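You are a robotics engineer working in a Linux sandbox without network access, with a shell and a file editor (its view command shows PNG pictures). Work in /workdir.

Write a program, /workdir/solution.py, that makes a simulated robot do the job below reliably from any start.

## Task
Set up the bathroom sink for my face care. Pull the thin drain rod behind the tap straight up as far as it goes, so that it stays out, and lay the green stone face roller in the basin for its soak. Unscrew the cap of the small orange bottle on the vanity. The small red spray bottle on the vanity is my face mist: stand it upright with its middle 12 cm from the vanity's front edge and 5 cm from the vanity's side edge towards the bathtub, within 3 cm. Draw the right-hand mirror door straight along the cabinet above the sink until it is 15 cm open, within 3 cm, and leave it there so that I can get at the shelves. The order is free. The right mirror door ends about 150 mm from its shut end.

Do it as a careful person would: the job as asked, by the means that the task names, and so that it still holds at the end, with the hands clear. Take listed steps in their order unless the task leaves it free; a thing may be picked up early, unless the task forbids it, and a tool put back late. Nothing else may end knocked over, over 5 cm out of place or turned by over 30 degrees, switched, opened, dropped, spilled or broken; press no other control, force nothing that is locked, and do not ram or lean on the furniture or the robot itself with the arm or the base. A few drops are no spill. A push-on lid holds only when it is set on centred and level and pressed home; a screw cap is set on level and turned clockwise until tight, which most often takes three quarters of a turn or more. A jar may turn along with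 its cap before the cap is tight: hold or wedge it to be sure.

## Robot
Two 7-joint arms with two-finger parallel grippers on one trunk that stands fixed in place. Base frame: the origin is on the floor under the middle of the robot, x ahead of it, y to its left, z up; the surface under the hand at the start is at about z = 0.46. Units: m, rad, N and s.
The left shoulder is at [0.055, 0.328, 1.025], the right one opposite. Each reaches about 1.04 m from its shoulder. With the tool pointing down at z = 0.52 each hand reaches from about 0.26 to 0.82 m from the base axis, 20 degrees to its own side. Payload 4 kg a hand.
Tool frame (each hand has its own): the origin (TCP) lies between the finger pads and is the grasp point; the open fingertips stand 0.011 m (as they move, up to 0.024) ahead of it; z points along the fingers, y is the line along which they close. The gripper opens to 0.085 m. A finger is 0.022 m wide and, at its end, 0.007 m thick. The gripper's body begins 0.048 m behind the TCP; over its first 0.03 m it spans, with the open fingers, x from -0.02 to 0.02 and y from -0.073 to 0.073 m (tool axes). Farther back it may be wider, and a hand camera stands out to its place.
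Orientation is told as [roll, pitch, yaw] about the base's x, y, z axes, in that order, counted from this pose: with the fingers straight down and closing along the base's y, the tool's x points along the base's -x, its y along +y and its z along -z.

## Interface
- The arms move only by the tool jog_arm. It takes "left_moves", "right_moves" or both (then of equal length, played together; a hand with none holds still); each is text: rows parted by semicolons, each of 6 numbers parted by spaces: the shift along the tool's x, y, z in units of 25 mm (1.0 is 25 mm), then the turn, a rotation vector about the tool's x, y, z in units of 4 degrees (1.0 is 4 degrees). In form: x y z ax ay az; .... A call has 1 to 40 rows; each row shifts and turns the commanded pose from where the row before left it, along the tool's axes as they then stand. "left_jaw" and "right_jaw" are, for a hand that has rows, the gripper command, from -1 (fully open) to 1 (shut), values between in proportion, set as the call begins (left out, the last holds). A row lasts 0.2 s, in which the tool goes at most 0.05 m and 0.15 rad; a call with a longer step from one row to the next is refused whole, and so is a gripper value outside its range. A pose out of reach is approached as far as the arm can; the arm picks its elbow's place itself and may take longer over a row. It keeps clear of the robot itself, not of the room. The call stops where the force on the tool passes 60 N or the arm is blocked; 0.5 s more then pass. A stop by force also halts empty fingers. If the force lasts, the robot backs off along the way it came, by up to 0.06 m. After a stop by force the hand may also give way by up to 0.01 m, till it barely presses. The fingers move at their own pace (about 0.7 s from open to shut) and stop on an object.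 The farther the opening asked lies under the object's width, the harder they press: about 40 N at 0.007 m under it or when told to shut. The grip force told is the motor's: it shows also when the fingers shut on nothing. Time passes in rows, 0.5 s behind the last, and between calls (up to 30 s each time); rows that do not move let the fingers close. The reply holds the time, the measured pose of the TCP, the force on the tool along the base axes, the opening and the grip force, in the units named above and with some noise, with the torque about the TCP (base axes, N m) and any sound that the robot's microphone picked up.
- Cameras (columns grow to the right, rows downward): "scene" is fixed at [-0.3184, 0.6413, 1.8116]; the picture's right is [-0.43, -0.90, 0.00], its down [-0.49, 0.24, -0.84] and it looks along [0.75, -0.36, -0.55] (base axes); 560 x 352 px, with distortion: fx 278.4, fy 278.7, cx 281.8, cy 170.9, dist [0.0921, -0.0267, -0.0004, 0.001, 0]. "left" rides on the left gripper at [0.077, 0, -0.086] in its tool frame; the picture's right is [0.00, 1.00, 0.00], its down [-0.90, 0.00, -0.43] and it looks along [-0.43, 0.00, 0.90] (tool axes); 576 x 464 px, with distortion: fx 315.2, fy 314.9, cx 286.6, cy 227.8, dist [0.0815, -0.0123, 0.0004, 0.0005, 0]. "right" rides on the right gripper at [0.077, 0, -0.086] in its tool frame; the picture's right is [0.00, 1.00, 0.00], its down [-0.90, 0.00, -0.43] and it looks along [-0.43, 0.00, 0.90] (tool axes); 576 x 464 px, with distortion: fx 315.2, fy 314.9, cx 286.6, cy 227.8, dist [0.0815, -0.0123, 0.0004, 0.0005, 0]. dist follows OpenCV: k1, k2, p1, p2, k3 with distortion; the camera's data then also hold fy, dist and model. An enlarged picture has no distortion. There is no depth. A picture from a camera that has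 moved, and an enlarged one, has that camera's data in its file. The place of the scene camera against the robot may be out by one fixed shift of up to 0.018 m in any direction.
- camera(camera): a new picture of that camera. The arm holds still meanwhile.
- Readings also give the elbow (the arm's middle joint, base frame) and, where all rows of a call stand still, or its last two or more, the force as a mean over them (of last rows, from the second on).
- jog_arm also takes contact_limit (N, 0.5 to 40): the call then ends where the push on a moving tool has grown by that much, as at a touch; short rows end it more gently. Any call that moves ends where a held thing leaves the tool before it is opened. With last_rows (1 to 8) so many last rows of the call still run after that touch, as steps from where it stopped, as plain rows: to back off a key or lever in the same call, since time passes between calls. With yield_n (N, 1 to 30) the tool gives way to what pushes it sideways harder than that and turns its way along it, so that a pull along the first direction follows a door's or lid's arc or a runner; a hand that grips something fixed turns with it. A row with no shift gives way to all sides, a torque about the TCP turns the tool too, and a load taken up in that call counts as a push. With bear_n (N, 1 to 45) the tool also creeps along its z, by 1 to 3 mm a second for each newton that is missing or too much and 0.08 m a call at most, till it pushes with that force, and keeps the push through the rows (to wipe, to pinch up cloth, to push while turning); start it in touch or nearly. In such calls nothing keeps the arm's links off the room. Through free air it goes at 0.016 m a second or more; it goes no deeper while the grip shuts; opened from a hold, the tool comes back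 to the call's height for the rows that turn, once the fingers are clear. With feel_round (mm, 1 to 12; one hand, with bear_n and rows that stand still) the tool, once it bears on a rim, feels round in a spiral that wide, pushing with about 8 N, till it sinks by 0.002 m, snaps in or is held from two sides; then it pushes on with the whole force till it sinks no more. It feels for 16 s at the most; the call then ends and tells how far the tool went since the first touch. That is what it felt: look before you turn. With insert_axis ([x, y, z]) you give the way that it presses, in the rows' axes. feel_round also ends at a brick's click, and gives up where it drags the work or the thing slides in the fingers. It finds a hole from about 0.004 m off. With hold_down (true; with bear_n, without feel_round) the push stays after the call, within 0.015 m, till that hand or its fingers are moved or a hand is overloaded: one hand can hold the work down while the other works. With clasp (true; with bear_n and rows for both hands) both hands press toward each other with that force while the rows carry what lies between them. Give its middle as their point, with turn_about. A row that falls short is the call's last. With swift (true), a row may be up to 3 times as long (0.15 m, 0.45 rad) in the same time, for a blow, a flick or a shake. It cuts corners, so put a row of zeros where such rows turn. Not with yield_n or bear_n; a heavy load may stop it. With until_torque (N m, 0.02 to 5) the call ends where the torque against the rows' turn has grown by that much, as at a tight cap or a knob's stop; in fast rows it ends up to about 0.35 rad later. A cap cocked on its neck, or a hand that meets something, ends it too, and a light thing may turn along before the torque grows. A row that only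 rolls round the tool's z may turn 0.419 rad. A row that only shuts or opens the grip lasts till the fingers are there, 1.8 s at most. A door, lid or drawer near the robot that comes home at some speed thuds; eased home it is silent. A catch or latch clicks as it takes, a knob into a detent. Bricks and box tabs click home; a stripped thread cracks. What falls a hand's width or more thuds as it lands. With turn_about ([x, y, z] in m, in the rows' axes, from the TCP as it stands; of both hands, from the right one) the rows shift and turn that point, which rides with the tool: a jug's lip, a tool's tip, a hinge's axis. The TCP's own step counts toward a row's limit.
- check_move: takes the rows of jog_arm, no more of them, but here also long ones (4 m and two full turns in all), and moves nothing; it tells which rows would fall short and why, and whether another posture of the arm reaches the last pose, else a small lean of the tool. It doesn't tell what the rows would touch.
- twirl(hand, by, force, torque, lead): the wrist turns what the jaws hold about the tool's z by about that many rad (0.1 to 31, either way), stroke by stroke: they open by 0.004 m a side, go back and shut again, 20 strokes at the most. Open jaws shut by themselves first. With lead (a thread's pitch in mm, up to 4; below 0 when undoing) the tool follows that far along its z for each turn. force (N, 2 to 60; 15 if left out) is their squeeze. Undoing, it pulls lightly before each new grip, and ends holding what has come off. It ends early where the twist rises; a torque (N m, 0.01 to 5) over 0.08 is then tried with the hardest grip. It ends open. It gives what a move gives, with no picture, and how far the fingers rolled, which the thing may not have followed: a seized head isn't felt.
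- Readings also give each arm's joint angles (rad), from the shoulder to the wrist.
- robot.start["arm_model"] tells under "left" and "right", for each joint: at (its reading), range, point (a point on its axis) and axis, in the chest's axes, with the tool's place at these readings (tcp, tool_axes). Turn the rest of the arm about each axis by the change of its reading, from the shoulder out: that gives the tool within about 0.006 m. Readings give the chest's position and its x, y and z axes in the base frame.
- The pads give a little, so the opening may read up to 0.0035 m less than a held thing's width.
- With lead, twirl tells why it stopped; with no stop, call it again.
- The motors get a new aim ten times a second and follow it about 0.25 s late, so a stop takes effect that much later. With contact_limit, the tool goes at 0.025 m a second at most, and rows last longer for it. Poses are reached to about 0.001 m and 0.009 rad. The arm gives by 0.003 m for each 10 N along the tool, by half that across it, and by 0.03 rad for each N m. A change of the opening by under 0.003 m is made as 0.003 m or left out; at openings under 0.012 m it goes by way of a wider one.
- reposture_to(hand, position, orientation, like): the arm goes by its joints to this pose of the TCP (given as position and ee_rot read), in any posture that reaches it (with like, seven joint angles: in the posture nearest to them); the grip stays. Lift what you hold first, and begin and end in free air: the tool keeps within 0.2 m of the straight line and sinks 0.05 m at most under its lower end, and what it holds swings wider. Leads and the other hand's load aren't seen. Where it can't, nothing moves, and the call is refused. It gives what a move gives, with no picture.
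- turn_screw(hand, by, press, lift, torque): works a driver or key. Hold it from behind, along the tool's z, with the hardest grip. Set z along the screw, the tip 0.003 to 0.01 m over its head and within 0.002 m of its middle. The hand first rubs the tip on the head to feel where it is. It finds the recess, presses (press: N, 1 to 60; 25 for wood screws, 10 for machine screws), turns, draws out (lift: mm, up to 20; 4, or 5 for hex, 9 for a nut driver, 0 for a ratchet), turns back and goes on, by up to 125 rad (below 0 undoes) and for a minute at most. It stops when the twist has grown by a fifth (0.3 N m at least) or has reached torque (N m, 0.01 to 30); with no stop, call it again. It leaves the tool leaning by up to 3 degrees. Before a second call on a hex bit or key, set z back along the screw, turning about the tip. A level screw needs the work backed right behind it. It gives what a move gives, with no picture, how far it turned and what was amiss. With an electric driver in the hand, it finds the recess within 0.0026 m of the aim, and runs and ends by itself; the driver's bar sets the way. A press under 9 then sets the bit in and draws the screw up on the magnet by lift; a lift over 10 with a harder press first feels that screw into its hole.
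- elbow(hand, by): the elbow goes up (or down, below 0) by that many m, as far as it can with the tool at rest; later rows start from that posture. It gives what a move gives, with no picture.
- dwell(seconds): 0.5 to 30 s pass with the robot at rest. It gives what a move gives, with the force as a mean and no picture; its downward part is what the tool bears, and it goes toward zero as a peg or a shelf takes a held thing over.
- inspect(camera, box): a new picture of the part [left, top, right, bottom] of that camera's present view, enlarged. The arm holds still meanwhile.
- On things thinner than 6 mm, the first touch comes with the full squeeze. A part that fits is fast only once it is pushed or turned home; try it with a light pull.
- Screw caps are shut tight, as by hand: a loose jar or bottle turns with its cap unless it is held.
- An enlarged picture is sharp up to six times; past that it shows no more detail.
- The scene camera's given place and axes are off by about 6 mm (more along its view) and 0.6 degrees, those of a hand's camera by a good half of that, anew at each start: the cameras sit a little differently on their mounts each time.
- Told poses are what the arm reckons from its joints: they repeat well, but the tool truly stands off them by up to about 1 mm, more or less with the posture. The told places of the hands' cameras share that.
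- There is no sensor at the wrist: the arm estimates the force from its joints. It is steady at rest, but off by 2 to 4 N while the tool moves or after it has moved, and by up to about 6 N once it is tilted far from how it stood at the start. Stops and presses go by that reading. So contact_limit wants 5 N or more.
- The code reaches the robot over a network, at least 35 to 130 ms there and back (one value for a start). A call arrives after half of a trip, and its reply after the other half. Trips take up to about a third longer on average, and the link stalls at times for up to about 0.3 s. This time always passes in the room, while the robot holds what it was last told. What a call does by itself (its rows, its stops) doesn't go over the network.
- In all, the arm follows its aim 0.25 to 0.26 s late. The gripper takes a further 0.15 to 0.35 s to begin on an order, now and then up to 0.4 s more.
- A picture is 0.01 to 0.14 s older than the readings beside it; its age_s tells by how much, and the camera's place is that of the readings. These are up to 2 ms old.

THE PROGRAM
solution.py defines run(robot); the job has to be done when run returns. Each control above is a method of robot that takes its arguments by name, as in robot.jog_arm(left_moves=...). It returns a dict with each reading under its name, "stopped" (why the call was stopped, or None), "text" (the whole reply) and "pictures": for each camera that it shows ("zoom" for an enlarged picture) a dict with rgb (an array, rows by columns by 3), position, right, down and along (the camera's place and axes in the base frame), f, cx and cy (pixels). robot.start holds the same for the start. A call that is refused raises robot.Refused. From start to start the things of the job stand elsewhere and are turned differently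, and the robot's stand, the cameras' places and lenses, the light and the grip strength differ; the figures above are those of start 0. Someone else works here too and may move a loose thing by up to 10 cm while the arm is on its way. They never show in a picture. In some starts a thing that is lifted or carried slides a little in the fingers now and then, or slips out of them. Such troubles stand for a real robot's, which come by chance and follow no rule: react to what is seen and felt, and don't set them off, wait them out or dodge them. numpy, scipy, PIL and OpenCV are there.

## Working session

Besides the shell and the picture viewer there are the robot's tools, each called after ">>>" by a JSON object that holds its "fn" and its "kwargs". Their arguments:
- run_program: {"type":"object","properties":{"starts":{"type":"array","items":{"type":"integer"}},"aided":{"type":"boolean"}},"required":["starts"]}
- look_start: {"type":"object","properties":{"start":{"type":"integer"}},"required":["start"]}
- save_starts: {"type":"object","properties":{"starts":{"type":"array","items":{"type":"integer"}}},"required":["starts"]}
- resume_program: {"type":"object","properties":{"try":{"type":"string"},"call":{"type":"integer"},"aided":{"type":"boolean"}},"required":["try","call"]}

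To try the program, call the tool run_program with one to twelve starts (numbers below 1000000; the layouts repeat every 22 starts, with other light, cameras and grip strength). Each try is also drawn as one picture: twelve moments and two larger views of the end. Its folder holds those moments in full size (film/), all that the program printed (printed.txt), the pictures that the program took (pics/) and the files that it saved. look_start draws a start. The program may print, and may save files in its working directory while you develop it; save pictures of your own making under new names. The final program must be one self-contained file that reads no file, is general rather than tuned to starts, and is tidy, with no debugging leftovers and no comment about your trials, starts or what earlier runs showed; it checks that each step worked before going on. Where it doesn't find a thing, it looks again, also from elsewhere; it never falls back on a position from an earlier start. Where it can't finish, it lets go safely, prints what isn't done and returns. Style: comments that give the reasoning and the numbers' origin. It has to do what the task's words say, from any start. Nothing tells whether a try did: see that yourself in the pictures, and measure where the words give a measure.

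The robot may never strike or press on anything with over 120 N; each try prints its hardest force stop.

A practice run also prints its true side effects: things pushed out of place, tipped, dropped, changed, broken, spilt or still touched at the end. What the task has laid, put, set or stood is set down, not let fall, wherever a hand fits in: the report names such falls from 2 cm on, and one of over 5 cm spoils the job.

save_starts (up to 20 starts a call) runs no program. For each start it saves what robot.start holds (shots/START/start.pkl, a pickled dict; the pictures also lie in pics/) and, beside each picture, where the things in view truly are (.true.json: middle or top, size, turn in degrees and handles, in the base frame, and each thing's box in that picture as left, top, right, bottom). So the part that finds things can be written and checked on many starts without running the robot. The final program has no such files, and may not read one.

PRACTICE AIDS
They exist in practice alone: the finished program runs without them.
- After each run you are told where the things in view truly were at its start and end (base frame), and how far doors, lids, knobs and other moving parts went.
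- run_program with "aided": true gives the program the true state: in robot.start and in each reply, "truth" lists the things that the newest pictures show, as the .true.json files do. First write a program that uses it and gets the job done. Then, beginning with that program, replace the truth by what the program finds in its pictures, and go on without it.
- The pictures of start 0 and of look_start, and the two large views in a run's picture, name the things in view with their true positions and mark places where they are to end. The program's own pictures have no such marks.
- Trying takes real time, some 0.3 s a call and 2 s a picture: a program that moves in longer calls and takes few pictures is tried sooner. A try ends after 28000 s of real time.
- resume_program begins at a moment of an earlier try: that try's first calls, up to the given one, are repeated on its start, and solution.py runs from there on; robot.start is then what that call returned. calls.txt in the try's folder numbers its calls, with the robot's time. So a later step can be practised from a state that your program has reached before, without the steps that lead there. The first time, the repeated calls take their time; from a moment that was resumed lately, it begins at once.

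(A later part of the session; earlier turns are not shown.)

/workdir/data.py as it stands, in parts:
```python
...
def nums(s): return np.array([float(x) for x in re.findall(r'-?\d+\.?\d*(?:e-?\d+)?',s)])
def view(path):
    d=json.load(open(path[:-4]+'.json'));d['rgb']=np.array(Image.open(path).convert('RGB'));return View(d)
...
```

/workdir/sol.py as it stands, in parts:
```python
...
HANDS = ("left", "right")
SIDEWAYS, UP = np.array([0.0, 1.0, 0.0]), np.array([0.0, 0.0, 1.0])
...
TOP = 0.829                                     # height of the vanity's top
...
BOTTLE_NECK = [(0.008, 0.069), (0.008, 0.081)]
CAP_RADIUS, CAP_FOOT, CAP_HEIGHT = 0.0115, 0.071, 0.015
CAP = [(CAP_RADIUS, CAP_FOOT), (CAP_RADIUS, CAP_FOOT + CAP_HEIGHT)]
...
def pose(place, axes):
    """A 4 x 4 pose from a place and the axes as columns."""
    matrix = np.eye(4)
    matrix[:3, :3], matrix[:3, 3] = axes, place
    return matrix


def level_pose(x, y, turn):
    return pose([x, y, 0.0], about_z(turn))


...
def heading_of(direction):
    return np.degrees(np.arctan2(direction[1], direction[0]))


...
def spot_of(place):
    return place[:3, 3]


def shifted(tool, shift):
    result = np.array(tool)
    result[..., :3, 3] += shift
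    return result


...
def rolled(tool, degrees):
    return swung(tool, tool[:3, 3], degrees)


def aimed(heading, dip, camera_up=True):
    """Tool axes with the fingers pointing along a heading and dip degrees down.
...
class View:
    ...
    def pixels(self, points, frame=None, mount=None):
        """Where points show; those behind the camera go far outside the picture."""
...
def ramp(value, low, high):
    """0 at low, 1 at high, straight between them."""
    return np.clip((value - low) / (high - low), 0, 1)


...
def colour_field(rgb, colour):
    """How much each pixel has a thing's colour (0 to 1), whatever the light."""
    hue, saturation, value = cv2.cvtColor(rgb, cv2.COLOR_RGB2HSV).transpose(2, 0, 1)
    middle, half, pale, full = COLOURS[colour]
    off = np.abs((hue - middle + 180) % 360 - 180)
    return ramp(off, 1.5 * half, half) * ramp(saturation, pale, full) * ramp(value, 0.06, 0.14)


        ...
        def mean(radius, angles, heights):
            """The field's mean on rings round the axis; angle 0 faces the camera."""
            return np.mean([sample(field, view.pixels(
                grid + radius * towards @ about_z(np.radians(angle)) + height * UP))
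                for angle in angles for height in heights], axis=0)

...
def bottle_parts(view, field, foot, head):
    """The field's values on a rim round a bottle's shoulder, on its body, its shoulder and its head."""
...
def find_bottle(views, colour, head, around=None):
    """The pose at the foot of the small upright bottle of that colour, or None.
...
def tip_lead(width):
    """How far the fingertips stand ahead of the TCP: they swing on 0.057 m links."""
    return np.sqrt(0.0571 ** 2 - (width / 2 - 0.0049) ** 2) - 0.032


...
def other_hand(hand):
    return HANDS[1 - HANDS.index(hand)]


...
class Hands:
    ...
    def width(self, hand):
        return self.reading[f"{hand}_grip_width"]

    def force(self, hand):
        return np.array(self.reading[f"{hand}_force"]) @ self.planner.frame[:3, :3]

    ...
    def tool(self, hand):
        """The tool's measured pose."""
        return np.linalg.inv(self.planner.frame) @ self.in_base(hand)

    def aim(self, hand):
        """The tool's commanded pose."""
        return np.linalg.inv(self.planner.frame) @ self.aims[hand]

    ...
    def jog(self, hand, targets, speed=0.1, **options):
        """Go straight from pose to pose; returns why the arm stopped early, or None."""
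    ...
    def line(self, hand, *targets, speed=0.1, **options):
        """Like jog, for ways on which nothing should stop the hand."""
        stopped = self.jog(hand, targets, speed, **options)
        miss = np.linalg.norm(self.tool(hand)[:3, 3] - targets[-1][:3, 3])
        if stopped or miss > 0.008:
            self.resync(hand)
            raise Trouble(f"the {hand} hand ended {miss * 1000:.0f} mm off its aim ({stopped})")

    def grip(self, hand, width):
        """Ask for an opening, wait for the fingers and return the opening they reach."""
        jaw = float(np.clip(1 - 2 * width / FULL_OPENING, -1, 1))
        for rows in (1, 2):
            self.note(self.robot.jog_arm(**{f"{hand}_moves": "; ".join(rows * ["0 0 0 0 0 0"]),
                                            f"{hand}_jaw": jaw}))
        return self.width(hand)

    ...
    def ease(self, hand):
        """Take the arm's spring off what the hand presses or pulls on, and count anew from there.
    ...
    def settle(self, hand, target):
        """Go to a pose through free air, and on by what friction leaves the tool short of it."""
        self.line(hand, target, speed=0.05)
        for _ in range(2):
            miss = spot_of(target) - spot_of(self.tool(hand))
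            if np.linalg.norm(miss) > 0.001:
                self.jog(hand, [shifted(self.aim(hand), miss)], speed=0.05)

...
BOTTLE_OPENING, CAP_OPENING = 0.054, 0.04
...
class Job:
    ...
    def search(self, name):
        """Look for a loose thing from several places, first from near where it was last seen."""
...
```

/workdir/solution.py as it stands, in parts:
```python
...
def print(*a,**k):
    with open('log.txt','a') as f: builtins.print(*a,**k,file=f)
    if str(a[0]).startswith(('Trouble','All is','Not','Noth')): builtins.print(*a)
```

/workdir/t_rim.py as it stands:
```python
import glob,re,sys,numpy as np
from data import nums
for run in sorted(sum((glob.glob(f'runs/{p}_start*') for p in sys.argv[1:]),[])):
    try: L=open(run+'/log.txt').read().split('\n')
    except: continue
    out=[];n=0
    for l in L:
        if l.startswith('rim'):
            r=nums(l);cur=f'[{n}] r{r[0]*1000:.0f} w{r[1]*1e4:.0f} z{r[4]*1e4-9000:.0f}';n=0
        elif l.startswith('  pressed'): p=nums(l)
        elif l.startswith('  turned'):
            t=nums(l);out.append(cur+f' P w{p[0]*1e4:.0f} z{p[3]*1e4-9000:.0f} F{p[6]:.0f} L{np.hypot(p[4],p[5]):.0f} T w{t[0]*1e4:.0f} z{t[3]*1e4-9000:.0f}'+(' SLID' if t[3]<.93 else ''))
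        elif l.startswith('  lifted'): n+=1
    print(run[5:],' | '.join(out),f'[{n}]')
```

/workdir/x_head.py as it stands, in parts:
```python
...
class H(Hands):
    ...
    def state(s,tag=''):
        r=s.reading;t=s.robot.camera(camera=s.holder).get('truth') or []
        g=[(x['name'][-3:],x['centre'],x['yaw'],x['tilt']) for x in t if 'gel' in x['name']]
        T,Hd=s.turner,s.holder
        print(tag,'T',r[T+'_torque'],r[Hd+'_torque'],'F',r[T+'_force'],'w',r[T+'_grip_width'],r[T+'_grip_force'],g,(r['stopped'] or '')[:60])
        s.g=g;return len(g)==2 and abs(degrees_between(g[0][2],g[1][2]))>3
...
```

```bash
cd /workdir; cp solution.py good_045.py; rm -rf src_045; cp -r src src_045; python3 t_rim.py 045; for s in 89 102 108; do echo == $s; grep "feel" runs/045_start$s/log.txt | awk '{printf "%s/%s/%s ",$2,$3,$4}'; echo; done; grep -n "feel\|rim\|pressed\|turned\|lifted\|take gel\|BACK\|work" runs/045_start21/log.txt | cut -c1-130 | awk '/feel/{printf "%s/%s/%s ",$3,$4,$5;next}{print}' | head -70
```

```text
045_start102 [1] r8 w224 z365 P w224 z364 F36 L9 T w224 z368 [3]
045_start108 [1] r7 w218 z355 P w218 z350 F36 L9 T w218 z350 [2]
045_start21 [1] r6 w229 z352 P w223 z280 F18 L2 T w229 z222 SLID | [0] r8 w229 z372 P w223 z280 F19 L2 T w229 z226 SLID | [5] r8 w229 z370 P w229 z361 F38 L8 T w0 z379 | [5] r8 w220 z366 P w220 z360 F36 L9 T w223 z365 [3]
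045_start89 [1] r8 w227 z363 P w227 z360 F35 L8 T w216 z342 [3]
== 89
0.9387/0.9387/0.0 0.9386/0.9367/0.0 0.9345/0.9347/0.0227 0.9361/0.9357/0.0227 0.9386/0.9367/0.0 0.9366/0.9362/0.0227 0.9362/0.9366/0.0227 0.9385/0.937/0.0 0.9383/0.9366/0.0 0.9364/0.9362/0.0227 0.9359/0.9366/0.0227 0.9386/0.937/0.0 0.9365/0.9366/0.0227 0.9385/0.937/0.0 0.9387/0.9366/0.0 0.9363/0.9362/0.0227 
== 102
0.9384/0.9387/0.0 0.9389/0.9367/0.0 0.9346/0.9347/0.0224 0.9358/0.9357/0.0224 0.9385/0.9367/0.0 0.9386/0.9362/0.0 0.9365/0.9357/0.0224 0.9365/0.9361/0.0224 0.9385/0.9365/0.0 0.9365/0.9361/0.0224 0.9386/0.9365/0.0 0.9386/0.9361/0.0 0.9366/0.9357/0.0224 0.9387/0.9361/0.0 0.9365/0.9357/0.0224 
== 108
0.9393/0.9387/0.0 0.9393/0.9367/0.0 0.9354/0.9347/0.0218 
19:   BACK OUT roller 4 True
31:   BACK OUT mist 3 True
39:work spot [-0.1177 -0.3012  0.829 ]
45:take gel bottle left 0.0307 [ 0.4001 -0.0995 -1.3   ] [ 0.8399  0.4841 -0.2453] [0.2131 0.1214 0.9695]
49:  lifted 0.0002 [-0.1182 -0.3035  0.9314] [ 0.899  0.901 -5.5  ] [1.1    0.0012 3.9   ] 0.0223 0.0304
0.9388/0.9387/0.0 0.9382/0.9367/0.0 0.9343/0.9347/0.0229 0.9355/0.9357/0.0229 0.9383/0.9367/0.0 0.9382/0.9362/0.0 0.9352/0.9357/0.0229 0.9382/0.9361/0.0 0.9363/0.9357/0.0229 0.9357/0.9361/0.0229 0.9385/0.9365/0.0 0.9382/0.9361/0.0 0.9349/0.9357/0.0229 0.9383/0.9361/0.0 0.9352/0.9357/0.0229 65:rim 0.0065 0.0229 [-0.1178 -0.3028  0.9352] [1.     0.0011 2.5   ]
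66:  pressed 0.0229 [-0.1177 -0.3024  0.9349] [-2.0941 -5.2024 19.7   ] 0.0123
67:  pressed 0.0223 [-0.1169 -0.3023  0.928 ] [-1.0977 -2.0012 17.6   ] 0.012
68:  turned 0.0229 [-0.1176 -0.3016  0.9222] [-0.6023  1.9993 11.2   ] []
0.9393/0.9406/0.0 0.9368/0.9386/0.0229 0.9392/0.9396/0.0 0.9373/0.9391/0.0229 0.9392/0.9395/0.0 0.9372/0.9391/0.0229 0.9392/0.9395/0.0 0.9393/0.9391/0.0 0.9365/0.9387/0.0229 0.9392/0.9391/0.0 0.937/0.9387/0.0229 0.9393/0.9391/0.0 0.9368/0.9387/0.0229 0.9392/0.9391/0.0 0.9392/0.9387/0.0 0.9372/0.9383/0.0229 85:rim 0.0085 0.0229 [-0.1184 -0.3029  0.9372] [0.399  0.9005 1.6   ]
86:  pressed 0.0229 [-0.1186 -0.3023  0.9357] [-1.2978 -1.9015 17.3   ] 0.0111
87:  pressed 0.0223 [-0.1176 -0.3023  0.928 ] [-1.598  -1.8018 19.2   ] 0.0112
88:  turned 0.0229 [-0.1178 -0.3013  0.9226] [-0.1018  1.5999 10.1   ] []
90:  lifted -0.0001 [-0.1186 -0.3032  0.9307] [ 0.698   1.8008 -5.8   ] [ 0.901 -0.899  3.6  ] 0.0223 0.0304
92:  lifted 0.0002 [-0.1187 -0.3032  0.9321] [ 0.1988  1.1002 -6.7   ] [-0.1989 -1.0002  4.6   ] 0.0223 0.0304
94:  lifted 0.0001 [-0.1188 -0.3028  0.9324] [ 0.6982  1.6008 -8.4   ] [-0.2988 -1.1003  6.    ] 0.0223 0.0304
96:  lifted 0.0 [-0.1188 -0.3024  0.9315] [ 0.2999  0.1003 -5.5   ] [ 0.7012 -1.0992  3.9   ] 0.0223 0.0304
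98:  lifted 0.0001 [-0.1184 -0.3027  0.9319] [ 0.6998  0.2008 -5.2   ] [ 0.6016 -1.3993  5.    ] 0.0223 0.0304
0.9393/0.9387/0.0 0.9368/0.9367/0.0229 0.9392/0.9377/0.0 0.9372/0.9372/0.0229 0.9392/0.9376/0.0 0.9368/0.9372/0.0229 0.9391/0.9376/0.0 0.939/0.9372/0.0 0.9369/0.9368/0.0229 0.9369/0.9372/0.0229 0.9389/0.9376/0.0 0.9392/0.9372/0.0 0.9364/0.9368/0.0229 0.9391/0.9372/0.0 0.937/0.9368/0.0229 114:rim 0.0083 0.0229 [-0.1189 -0.303   0.937 ] [-0.7027  2.3992  1.    ]
115:  pressed 0.0229 [-0.1187 -0.3024  0.9362] [-1.299  -0.9015 17.    ] 0.0118
116:  pressed 0.0229 [-0.1187 -0.3023  0.9361] [-3.1958 -3.7036 27.2   ] 0.0188
117:  pressed 0.0229 [-0.1186 -0.3022  0.9361] [-4.6927 -6.4053 37.5   ] 0.0258
118:  turned 0.0 [-0.1205 -0.2976  0.9379] [-4.4005  0.395  41.4   ] []
120:  lifted 0.0002 [-0.1192 -0.3025  0.9327] [ 1.8995  0.4022 -5.6   ] [-3.1997 -0.3036  5.2   ] 0.0223 0.0304
122:  lifted -0.0002 [-0.1193 -0.3028  0.9307] [ 2.0989  1.0024 -6.4   ] [-2.6967 -2.9031  5.6   ] 0.0223 0.0304
124:  lifted 0.0 [-0.1186 -0.3022  0.9314] [ 1.8993  0.6022 -5.4   ] [-2.2985 -1.3026  4.5   ] 0.0223 0.0304
126:  lifted 0.0001 [-0.1185 -0.3027  0.9314] [ 1.8986  1.2022 -6.7   ] [-0.9986 -1.2011  5.5   ] 0.0223 0.0304
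128:  lifted 0.0004 [-0.1184 -0.3025  0.9314] [ 1.2999  0.1015 -6.5   ] [-0.2989 -1.0003  4.    ] 0.0223 0.0304
0.9387/0.9387/0.0 0.9366/0.9367/0.022 131:rim 0.0079 0.022 [-0.1184 -0.3029  0.9366] [0.2999 0.1003 1.7   ]
132:  pressed 0.022 [-0.1184 -0.3026  0.9361] [-2.4958 -3.7028 19.3   ] 0.0121
133:  pressed 0.022 [-0.1183 -0.3024  0.9361] [-4.2925 -6.6049 29.3   ] 0.0189
134:  pressed 0.022 [-0.1183 -0.3023  0.936 ] [-4.6915 -7.5053 36.3   ] 0.0246
135:  turned 0.0223 [-0.1181 -0.3018  0.9365] [-3.7909 -8.0043 39.    ] []
137:  lifted 0.0002 [-0.1181 -0.3029  0.9325] [-0.202   1.7998 -3.    ] [-0.3988 -1.1005  3.1   ] 0.0223 0.0304
139:  lifted -0.0001 [-0.1177 -0.3029  0.9329] [ 0.0982  1.6001 -5.3   ] [0.1983 1.5002 4.    ] 0.0229 0.0304
141:  lifted 0.0043 [-0.118  -0.303   0.9346] [0.8995 0.401  1.7   ] [-0.1998 -0.2002 -1.3   ] 0.0229 0.0304
```

View /workdir/runs/045_start21/film.png

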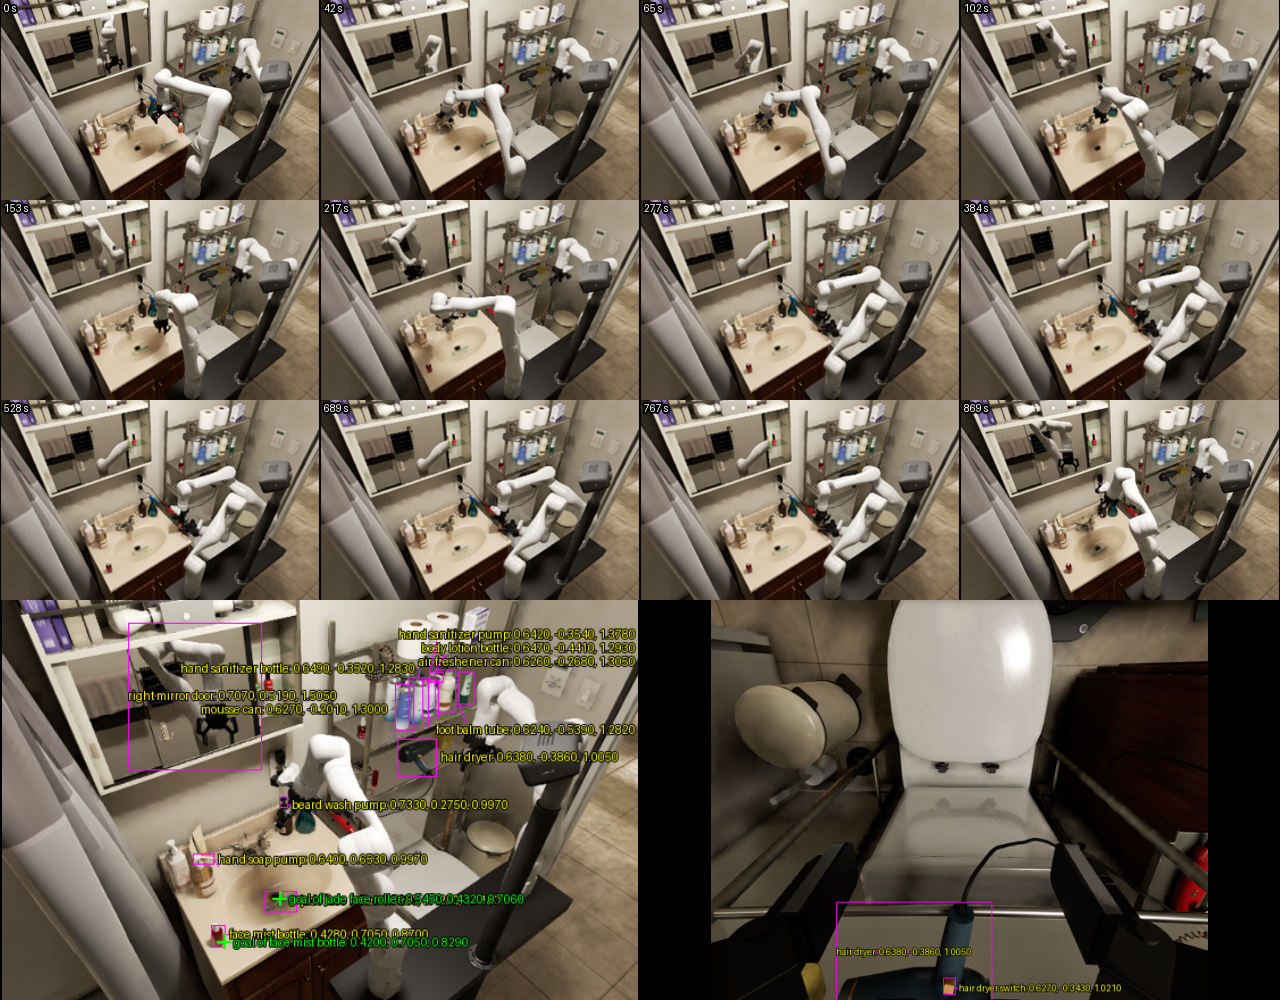

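```bash
cd /workdir && cat x_head.py x_run.py | head -60; grep -n "" runs/045_start21/calls.txt | sed -n '195,250p' | cut -c1-90 | awk '{printf "%s | ",$0}'; grep -n "^vanity" runs/045_start21/log.txt
```

```text
np.set_printoptions(precision=4,suppress=True,linewidth=200)
class P:
    frame=np.eye(4);stands={}
class H(Hands):
    def __init__(s,robot):
        s.robot=robot;s.planner=P();s.aims={};s.note(robot.start)
        for h in HANDS:s.resync(h)
    def state(s,tag=''):
        r=s.reading;t=s.robot.camera(camera=s.holder).get('truth') or []
        g=[(x['name'][-3:],x['centre'],x['yaw'],x['tilt']) for x in t if 'gel' in x['name']]
        T,Hd=s.turner,s.holder
        print(tag,'T',r[T+'_torque'],r[Hd+'_torque'],'F',r[T+'_force'],'w',r[T+'_grip_width'],r[T+'_grip_force'],g,(r['stopped'] or '')[:60])
        s.g=g;return len(g)==2 and abs(degrees_between(g[0][2],g[1][2]))>3
def rot(tool,point,vec):
    R=Rotation.from_rotvec(vec).as_matrix();return pose(point+R@(tool[:3,3]-point),R@tool[:3,:3])
def run(robot):
    hands=H(robot);hands.planner.frame=level_pose(0.7192,0.3361,0.7857);T='left'
    def show(tag):
        t=[(x['name'],x['centre']) for x in robot.camera(camera=T).get('truth') or [] if 'rod' in x['name']]
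        print(tag.ljust(8),hands.tool(T)[:3,3],hands.tool(T)[:3,2],hands.force(T),hands.width(T),t,np.array(hands.reading['left_joint angles']))
    show('start')
    hands.aims[T]=shifted(hands.aims[T],0.0132*UP)
    hands.ease(T);show('ease')
    hands.grip(T,KNOB_OPENING);show('open')
    hands.note(robot.dwell(seconds=3));show('dwell')
    hands.grip(T,0);show('shut')
195:195 303.4 s jog_arm | 196:196 304.8 s jog_arm | 197:197 305.8 s jog_arm | 198:198 307.2 s jog_arm | 199:199 308.2 s jog_arm | 200:200 309.0 s jog_arm | 201:201 310.4 s jog_arm | 202:202 311.4 s jog_arm | 203:203 312.8 s jog_arm | 204:204 313.8 s jog_arm | 205:205 314.6 s jog_arm | 206:206 316.0 s jog_arm | 207:207 317.0 s jog_arm | 208:208 318.4 s jog_arm | 209:209 319.4 s jog_arm | 210:210 320.3 s jog_arm | 211:211 322.1 s jog_arm | 212:212 323.1 s jog_arm | 213:213 324.2 s jog_arm | 214:214 325.2 s jog_arm | 215:215 326.1 s jog_arm | 216:216 327.3 s jog_arm | 217:217 328.3 s jog_arm | 218:218 329.4 s jog_arm | 219:219 330.4 s jog_arm | 220:220 331.3 s jog_arm | 221:221 332.9 s jog_arm | 222:222 333.9 s jog_arm | 223:223 335.3 s jog_arm | 224:224 336.3 s jog_arm | 225:225 337.1 s jog_arm | 226:226 338.3 s jog_arm | 227:227 339.3 s jog_arm | 228:228 340.5 s jog_arm | 229:229 341.5 s jog_arm | 230:230 342.3 s jog_arm | 231:231 343.7 s jog_arm | 232:232 344.7 s jog_arm | 233:233 345.9 s jog_arm | 234:234 346.9 s jog_arm | 235:235 347.7 s jog_arm | 236:236 349.1 s jog_arm | 237:237 350.1 s jog_arm | 238:238 351.5 s jog_arm | 239:239 352.5 s jog_arm | 240:240 353.3 s jog_arm | 241:241 354.7 s jog_arm | 242:242 355.7 s jog_arm | 243:243 357.1 s jog_arm | 244:244 358.1 s jog_arm | 245:245 358.9 s jog_arm | 246:246 360.5 s jog_arm | 247:247 361.5 s jog_arm | 248:248 362.9 s jog_arm | 249:249 363.9 s jog_arm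 | 250:250 364.8 s jog_arm | 2:vanity [ 0.5483  0.4305 -0.0011] mount [ 0.0032  0.0003  0.0063  0.0058  0.0008 -0.0065] share 0.637987012987013 match 0.83067405
```

```bash
cd /workdir && awk '/camera/{print}' runs/045_start21/calls.txt | awk '$2>255 && $2<300' ; awk '/camera/{print}' runs/045_start89/calls.txt | awk '{printf "%s:%s ",$1,$2}'; grep "^vanity\|take gel" runs/045_start89/log.txt; sed -n 46,48p runs/045_start21/log.txt
cat > x_run.py <<'E'
def run(robot):
    hands=H(robot);hands.planner.frame=level_pose(0.5483,0.4305,-0.0011)
    T=hands.turner=min(HANDS,key=lambda h:hands.tool(h)[2,2]);hands.holder=other_hand(T)
    def show(tag): print('  ',tag.ljust(7),'w',hands.width(T),hands.tool(T)[:3,3],'F',hands.force(T).round(0),'Tz',hands.reading[T+'_torque'][2],hands.reading[hands.holder+'_torque'][2],'g',hands.reading[T+'_grip_force'])
    grasp=hands.aim(T);grasp=pose(np.r_[grasp[:2,3],TOP+CAP_FOOT+.004+tip_lead(.023)],aimed(heading_of(grasp[:3,0]),90))
    hands.settle(T,grasp);hands.grip(T,0);hands.ease(T);hands.line(T,rolled(hands.aim(T),-30));show('full')
    grasp[:2,3]=hands.tool(T)[:2,3];hands.grip(T,CAP_OPENING)
    for k,(opening,rise,turn) in enumerate([(.021,.009,-12),(.020,.009,-12),(.0215,.009,-12),(.021,.011,-12),(.019,.010,-12),(.021,.009,60)]):
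        print(opening,rise)
        hands.settle(T,shifted(rolled(grasp,-30+10*(k%3)),rise*UP));hands.grip(T,opening);show('set')
        rim=hands.aim(T)
        hands.jog(T,[shifted(rim,-.012*UP)],speed=.02);show('press')
        hands.grip(T,0);show('shut')
        hands.jog(T,[shifted(rim,-.026*UP)],speed=.02);show('press')
        hands.jog(T,[rolled(hands.aim(T),turn)]);show('turn')
        hands.ease(T);hands.grip(T,CAP_OPENING)
    hands.state('end')
E
cat sol.py x_head.py x_run.py > solution.py
```

```text
161 255.4 s camera
163 257.1 s camera
165 258.7 s camera
174 274.1 s camera
6:15.8 8:19.3 10:23.2 15:36.1 47:70.2 57:84.1 61:93.4 63:96.5 65:98.2 67:99.7 69:101.3 83:130.4 90:144.8 92:146.7 94:148.3 96:149.8 98:151.5 107:163.6 113:174.5 117:183.3 119:185.8 121:187.4 123:188.9 125:190.5 130:196.6 134:202.1 136:204.6 138:206.1 140:207.6 142:209.2 151:222.6 156:229.6 161:241.9 163:246.1 165:247.6 167:249.1 169:250.7 180:270.8 274:378.9 317:448.3 327:469.3 329:471.3 333:479.7 335:482.2 337:483.8 339:485.4 341:486.9 350:500.5 354:506.3 356:509.1 vanity [0.7187 0.3379 0.7853] mount [-0.0003 -0.0012 -0.0016  0.0018  0.002   0.0027] share 0.8177083333333334 match 0.72684383
take gel bottle left 0.0327 [-1.2023  1.9091  0.8   ] [-0.0008 -0.6442 -0.7648] [ 0.0015 -0.7648  0.6442]
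take gel bottle right 0.0305 [-1.6968 -2.4043 -1.5   ] [ 0.8386  0.4873 -0.2433] [0.2109 0.1214 0.9699]
take gel bottle left 0.0327 [0.4949 0.6364 2.7   ] [ 0.5547 -0.3246 -0.7661] [ 0.6642 -0.3818  0.6427]
mount right [ 0.0009 -0.0002  0.004   0.0003  0.0005  0.0002] 0.42857142857142855
   seen gel [-0.1173 -0.3007  0.829 ]
take cap right 0.0229 [0.099  0.9001 2.6   ] [-0.0036 -0.0002 -1.    ] [ 0.8656 -0.5007 -0.003 ]
```

>>> {"fn": "resume_program", "kwargs": {"try": "045_start21", "call": 174, "aided": true}}

```text
start 21: the program ran to its end; ended at 375 s after 75 calls; force stops 0; side effects: travel shower gel is still touched; picture: runs/046_start21/film.png
truly, at the start (base frame, m): pop-up drain rod middle [0.746, 0.445, 0.879], slid to -0.0 (shut 0.0, open 0.02); jade face roller middle [0.384, 0.266, 0.838], turned 82.0 degrees; bathroom sink top [0.545, 0.432, 0.706], turned 0.0 degrees; right mirror door middle [0.707, 0.369, 1.505], slid to 0.0 (shut 0.0, open 0.27); travel shower gel middle [0.429, 0.129, 0.869], turned 10.0 degrees; face mist bottle middle [0.596, 0.715, 0.87], turned -70.0 degrees; vanity far corner top [0.42, 0.705, 0.829], turned 0.0 degrees; hair dryer switch middle [0.627, -0.343, 1.021], slid to 0.0 (shut 0.0, open 0.018); travel shower gel cap middle [0.429, 0.129, 0.907], turned 10.0 degrees; hand sanitizer bottle middle [0.649, -0.352, 1.283], turned -80.0 degrees; air freshener can middle [0.626, -0.268, 1.305], turned -89.0 degrees; hair dryer middle [0.638, -0.386, 1.005], turned -90.0 degrees; body lotion bottle middle [0.647, -0.441, 1.293], turned -80.0 degrees; mousse can middle [0.627, -0.201, 1.3], turned -101.0 degrees; foot balm tube middle [0.624, -0.539, 1.282], turned -77.0 degrees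; hand sanitizer pump middle [0.642, -0.354, 1.378], slid to -0.0 (shut 0.0, open 0.014)
truly, at the end (base frame, m): jade face roller middle [0.528, 0.429, 0.718], turned 90.0 degrees; bathroom sink top [0.545, 0.432, 0.706], turned 0.0 degrees; right mirror door middle [0.707, 0.519, 1.505], slid to 0.15 (shut 0.0, open 0.27); travel shower gel middle [0.43, 0.13, 0.87], turned 8.0 degrees; face mist bottle middle [0.428, 0.705, 0.87], turned -70.0 degrees; vanity far corner top [0.42, 0.705, 0.829], turned 0.0 degrees; travel shower gel cap middle [0.43, 0.13, 0.907], turned 8.0 degrees; curling iron switch middle [0.599, 0.058, 0.866], slid to 0.0 (shut 0.0, open 0.012); curling iron middle [0.661, 0.058, 0.843], turned 0.0 degrees; water spray trigger middle [0.673, 0.185, 0.96], turned to -0.0 degrees (shut 0.0, open 22.0); hair dryer cord middle [0.639, -0.028, 0.927]; curling iron cord middle [0.637, 0.105, 0.719]; curling iron clamp middle [0.708, 0.058, 0.861], turned to -0.0 degrees (shut 0.0, open 20.0); water spray bottle middle [0.706, 0.194, 0.917], turned -75.0 degrees; beard wash pump middle [0.733, 0.275, 0.997], slid to -0.0 (shut 0.0, open 0.014); beard wash bottle middle [0.74, 0.273, 0.899], turned -110.0 degrees
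truly, parts that move: pop-up drain rod slides from 0 (shut) to 20 (open) mm: -0 at the start, -0 to 20 on the way, 20 at the end; right mirror door slides from 0 (shut) to 270 (open) mm: 0 at the start, 0 to 150 on the way, 150 at the end; hair dryer switch slides from 0 (shut) to 18 (open) mm: 0 at the start, 0 to 0 on the way, 0 at the end; hand sanitizer pump slides from 0 (shut) to 14 (open) mm: -0 at the start, -0 to -0 on the way, -0 at the end; water spray trigger turns from 0 (shut) to 22 (open) degrees: -0 at the start, -0 to -0 on the way, -0 at the end; beard wash pump slides from 0 (shut) to 14 (open) mm: -0 at the start, -0 to -0 on the way, -0 at the end; hand soap pump slides from 0 (shut) to 14 (open) mm: -0 at the start, -0 to -0 on the way, -0 at the end; body lotion pump slides from 0 (shut) to 14 (open) mm: -0 at the start, -0 to -0 on the way, -0 at the end
375] F [-1. -2. 19.] Tz 0.03 0.07 g 1.4
   shut    w 0.0 [-0.1192 -0.3027  0.9382] F [-1. -1. 20.] Tz 0.07 0.07 g 13.1
   press   w 0.0 [-0.1193 -0.3024  0.938 ] F [-5. -7. 40.] Tz 0.09 0.11 g 12.9
   turn    w 0.0 [-0.1187 -0.3022  0.938 ] F [-5. -8. 41.] Tz 0.28 -0.1 g 12.1
0.02 0.009
   set     w 0.0201 [-0.1201 -0.3033  0.9381] F [-0.  0.  3.] Tz 0.0 0.18 g 0.4
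   press   w 0.0208 [-0.1198 -0.3019  0.9379] F [-4. -1. 21.] Tz -0.11 0.18 g 0.2
   shut    w 0.0 [-0.1187 -0.3036  0.9381] F [-2. -2. 21.] Tz -0.12 0.24 g 12.9
   press   w 0.0 [-0.1187 -0.3033  0.9379] F [-6. -8. 41.] Tz -0.11 0.23 g 13.3
   turn    w 0.0 [-0.1183 -0.3032  0.9378] F [-3. -7. 39.] Tz 0.35 -0.03 g 13.2
0.0215 0.009
   set     w 0.022 [-0.12   -0.3028  0.9382] F [-0.  1.  1.] Tz -0.06 0.25 g 0.0
   press   w 0.0229 [-0.1199 -0.3025  0.9358] F [-2. -2. 15.] Tz -0.09 0.23 g 1.7
   shut    w 0.0223 [-0.1197 -0.3028  0.936 ] F [-2. -3. 14.] Tz -0.03 0.21 g 23.2
   press   w 0.0223 [-0.1197 -0.3026  0.936 ] F [-5. -8. 34.] Tz -0.02 0.22 g 22.6
   turn    w 0.0189 [-0.1177 -0.3009  0.9374] F [-2. -8. 38.] Tz 0.12 -0.14 g 22.5
0.021 0.011
   set     w 0.0208 [-0.1191 -0.3036  0.9399] F [1. 1. 1.] Tz 0.04 -0.02 g 0.0
   press   w 0.0155 [-0.1189 -0.3018  0.9383] F [-1. -1. 16.] Tz 0.02 -0.02 g 0.1
   shut    w 0.0 [-0.1188 -0.3045  0.9384] F [0. 1. 2.] Tz -0.05 0.03 g 13.6
   press   w 0.0 [-0.1188 -0.3043  0.9381] F [-3. -5. 22.] Tz -0.02 0.03 g 13.0
   turn    w 0.0 [-0.1181 -0.3052  0.9384] F [-0.  2.  3.] Tz 0.16 0.01 g 12.8
0.019 0.01
   set     w 0.0189 [-0.1196 -0.3028  0.9385] F [-0.  3.  0.] Tz 0.08 0.04 g 0.1
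   press   w 0.0192 [-0.1195 -0.3012  0.9379] F [-1. -0. 15.] Tz -0.01 0.06 g 0.0
   shut    w 0.0 [-0.1185 -0.3041  0.9381] F [-1. -4. 19.] Tz -0.08 0.0 g 13.0
   press   w 0.0 [-0.1185 -0.304   0.938 ] F [ -4. -10.  38.] Tz 0.03 -0.01 g 13.3
   turn    w 0.0 [-0.1182 -0.3037  0.938 ] F [ -5. -11.  40.] Tz 0.21 -0.19 g 12.9
0.021 0.009
   set     w 0.0211 [-0.1201 -0.3031  0.9382] F [0. 2. 2.] Tz 0.04 0.02 g 0.1
   press   w 0.0208 [-0.1199 -0.3012  0.9378] F [-3. -1. 19.] Tz 0.03 0.03 g 5.0
   shut    w 0.0 [-0.1184 -0.3035  0.9383] F [-2. -3. 20.] Tz 0.05 0.0 g 8.0
   press   w 0.0 [-0.1185 -0.3036  0.9381] F [-4. -8. 39.] Tz 0.07 0.06 g 8.1
   turn    w 0.0 [-0.1232 -0.2975  0.9379] F [-7. -0. 39.] Tz -0.09 0.17 g 7.8
end T [-0.06, -0.06, 0.2] [0.04, 0.04, 0.26] F [-0.2, 0.8, 1.3] w 0.04 0.0 [('gel', [0.43, 0.13, 0.87], 8.0, 0), ('cap', [0.43, 0.13, 0.907], 8.0, 0)]
```

```bash
cd /workdir; cp good_045.py solution.py; cat > t_neck2.py <<'E'
import glob,sys,re
from sol import *
import sol,data
from data import nums
np.set_printoptions(precision=2,suppress=True,linewidth=200)
from PIL import Image
crops=[]
for run in sorted(glob.glob('runs/03[89]_start*')+glob.glob('runs/045_start*')):
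    L=open(run+'/log.txt').read().split('\n');v=[l for l in L if l.startswith('vanity')]
    if not v: continue
    n=nums(v[0]);F=level_pose(*n[:3]);pics=sorted(p for p in glob.glob(run+'/pics/*.png') if '/000_' not in p)
    near=re.search(r'_(left|right)\.',pics[0]).group(1);out=[]
    # first picture from above (capped); the picture after the cap is laid (bare)
    times=[float(l.split()[1]) for l in open(run+'/calls.txt') if l.rstrip().endswith('camera')]
    gaps=np.diff(times);k=max(i for i,g in enumerate(gaps) if g>45)+1
    for tag,p in (('cap',pics[0]),('bare',pics[k])):
        V=data.view(p);V.frame=F;V.mount=n[3:9];f=colour_field(V.rgb,'orange');row=[]
        for head in (CAP,BOTTLE_NECK):
            b=find_bottle([V],'orange',head)
            if b is None: row.append('None');continue
            parts=[x.mean() for x in bottle_parts(V,f,spot_of(b),BOTTLE_NECK)]
            white=ramp(cv2.cvtColor(V.rgb,cv2.COLOR_RGB2HSV)[...,1],0.45,0.3)
            row.append(f'{parts[3]:.2f}/{bottle_parts(V,white,spot_of(b),BOTTLE_NECK)[3].mean():.2f}');c=V.pixels(spot_of(b)+0.06*UP).astype(int)
        out.append(f'{tag} '+' '.join(row))
        im=np.pad(np.array(Image.open(p).convert('RGB')),((30,30),(30,30),(0,0)));crops.append(cv2.resize(im[c[1]:c[1]+60,c[0]:c[0]+60],None,fx=2,fy=2))
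    print(run[5:],' | '.join(out))
while len(crops)%12: crops.append(0*crops[0])
Image.fromarray(np.vstack([np.hstack(crops[k:k+12]) for k in range(0,len(crops),12)])).save('v/m.png')
E
python3 t_neck2.py
```

```text
038_start74 cap 0.00/1.00 0.42/0.48 | bare None 0.82/0.01
038_start76 cap 0.00/1.00 0.51/0.40 | bare None 0.85/0.00
038_start78 cap 0.00/0.98 0.49/0.40 | bare None 0.83/0.00
038_start81 cap 0.00/1.00 0.42/0.50 | bare None 0.89/0.00
038_start82 cap 0.00/1.00 None | bare None 0.97/0.00
038_start84 cap 0.00/1.00 None | bare None 0.78/0.00
038_start85 cap 0.00/1.00 None | bare None 0.96/0.00
038_start87 cap 0.00/0.99 0.57/0.33 | bare None None
039_start101 cap 0.00/0.98 None | bare None 0.88/0.00
039_start105 cap 0.01/0.69 0.76/0.15 | bare None None
039_start88 cap 0.00/1.00 0.37/0.53 | bare None 0.69/0.06
039_start89 cap 0.00/1.00 0.31/0.62 | bare None 0.69/0.00
039_start90 cap 0.00/1.00 0.32/0.59 | bare None 0.92/0.00
039_start91 cap 0.00/0.98 0.44/0.46 | bare None 0.92/0.00
039_start92 cap 0.00/1.00 0.23/0.70 | bare None None
039_start93 cap 0.00/1.00 0.48/0.44 | bare None 0.95/0.00
039_start94 cap 0.00/1.00 None | bare None None
039_start95 cap 0.00/1.00 None | bare None 0.75/0.01
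045_start102 cap 0.00/0.96 0.54/0.33 | bare None 0.89/0.00
045_start108 cap 0.00/0.95 None | bare None 0.88/0.00
045_start21 cap 0.00/0.95 0.62/0.25 | bare None 0.92/0.00
045_start89 cap 0.00/1.00 0.30/0.62 | bare None 0.61/0.04
```

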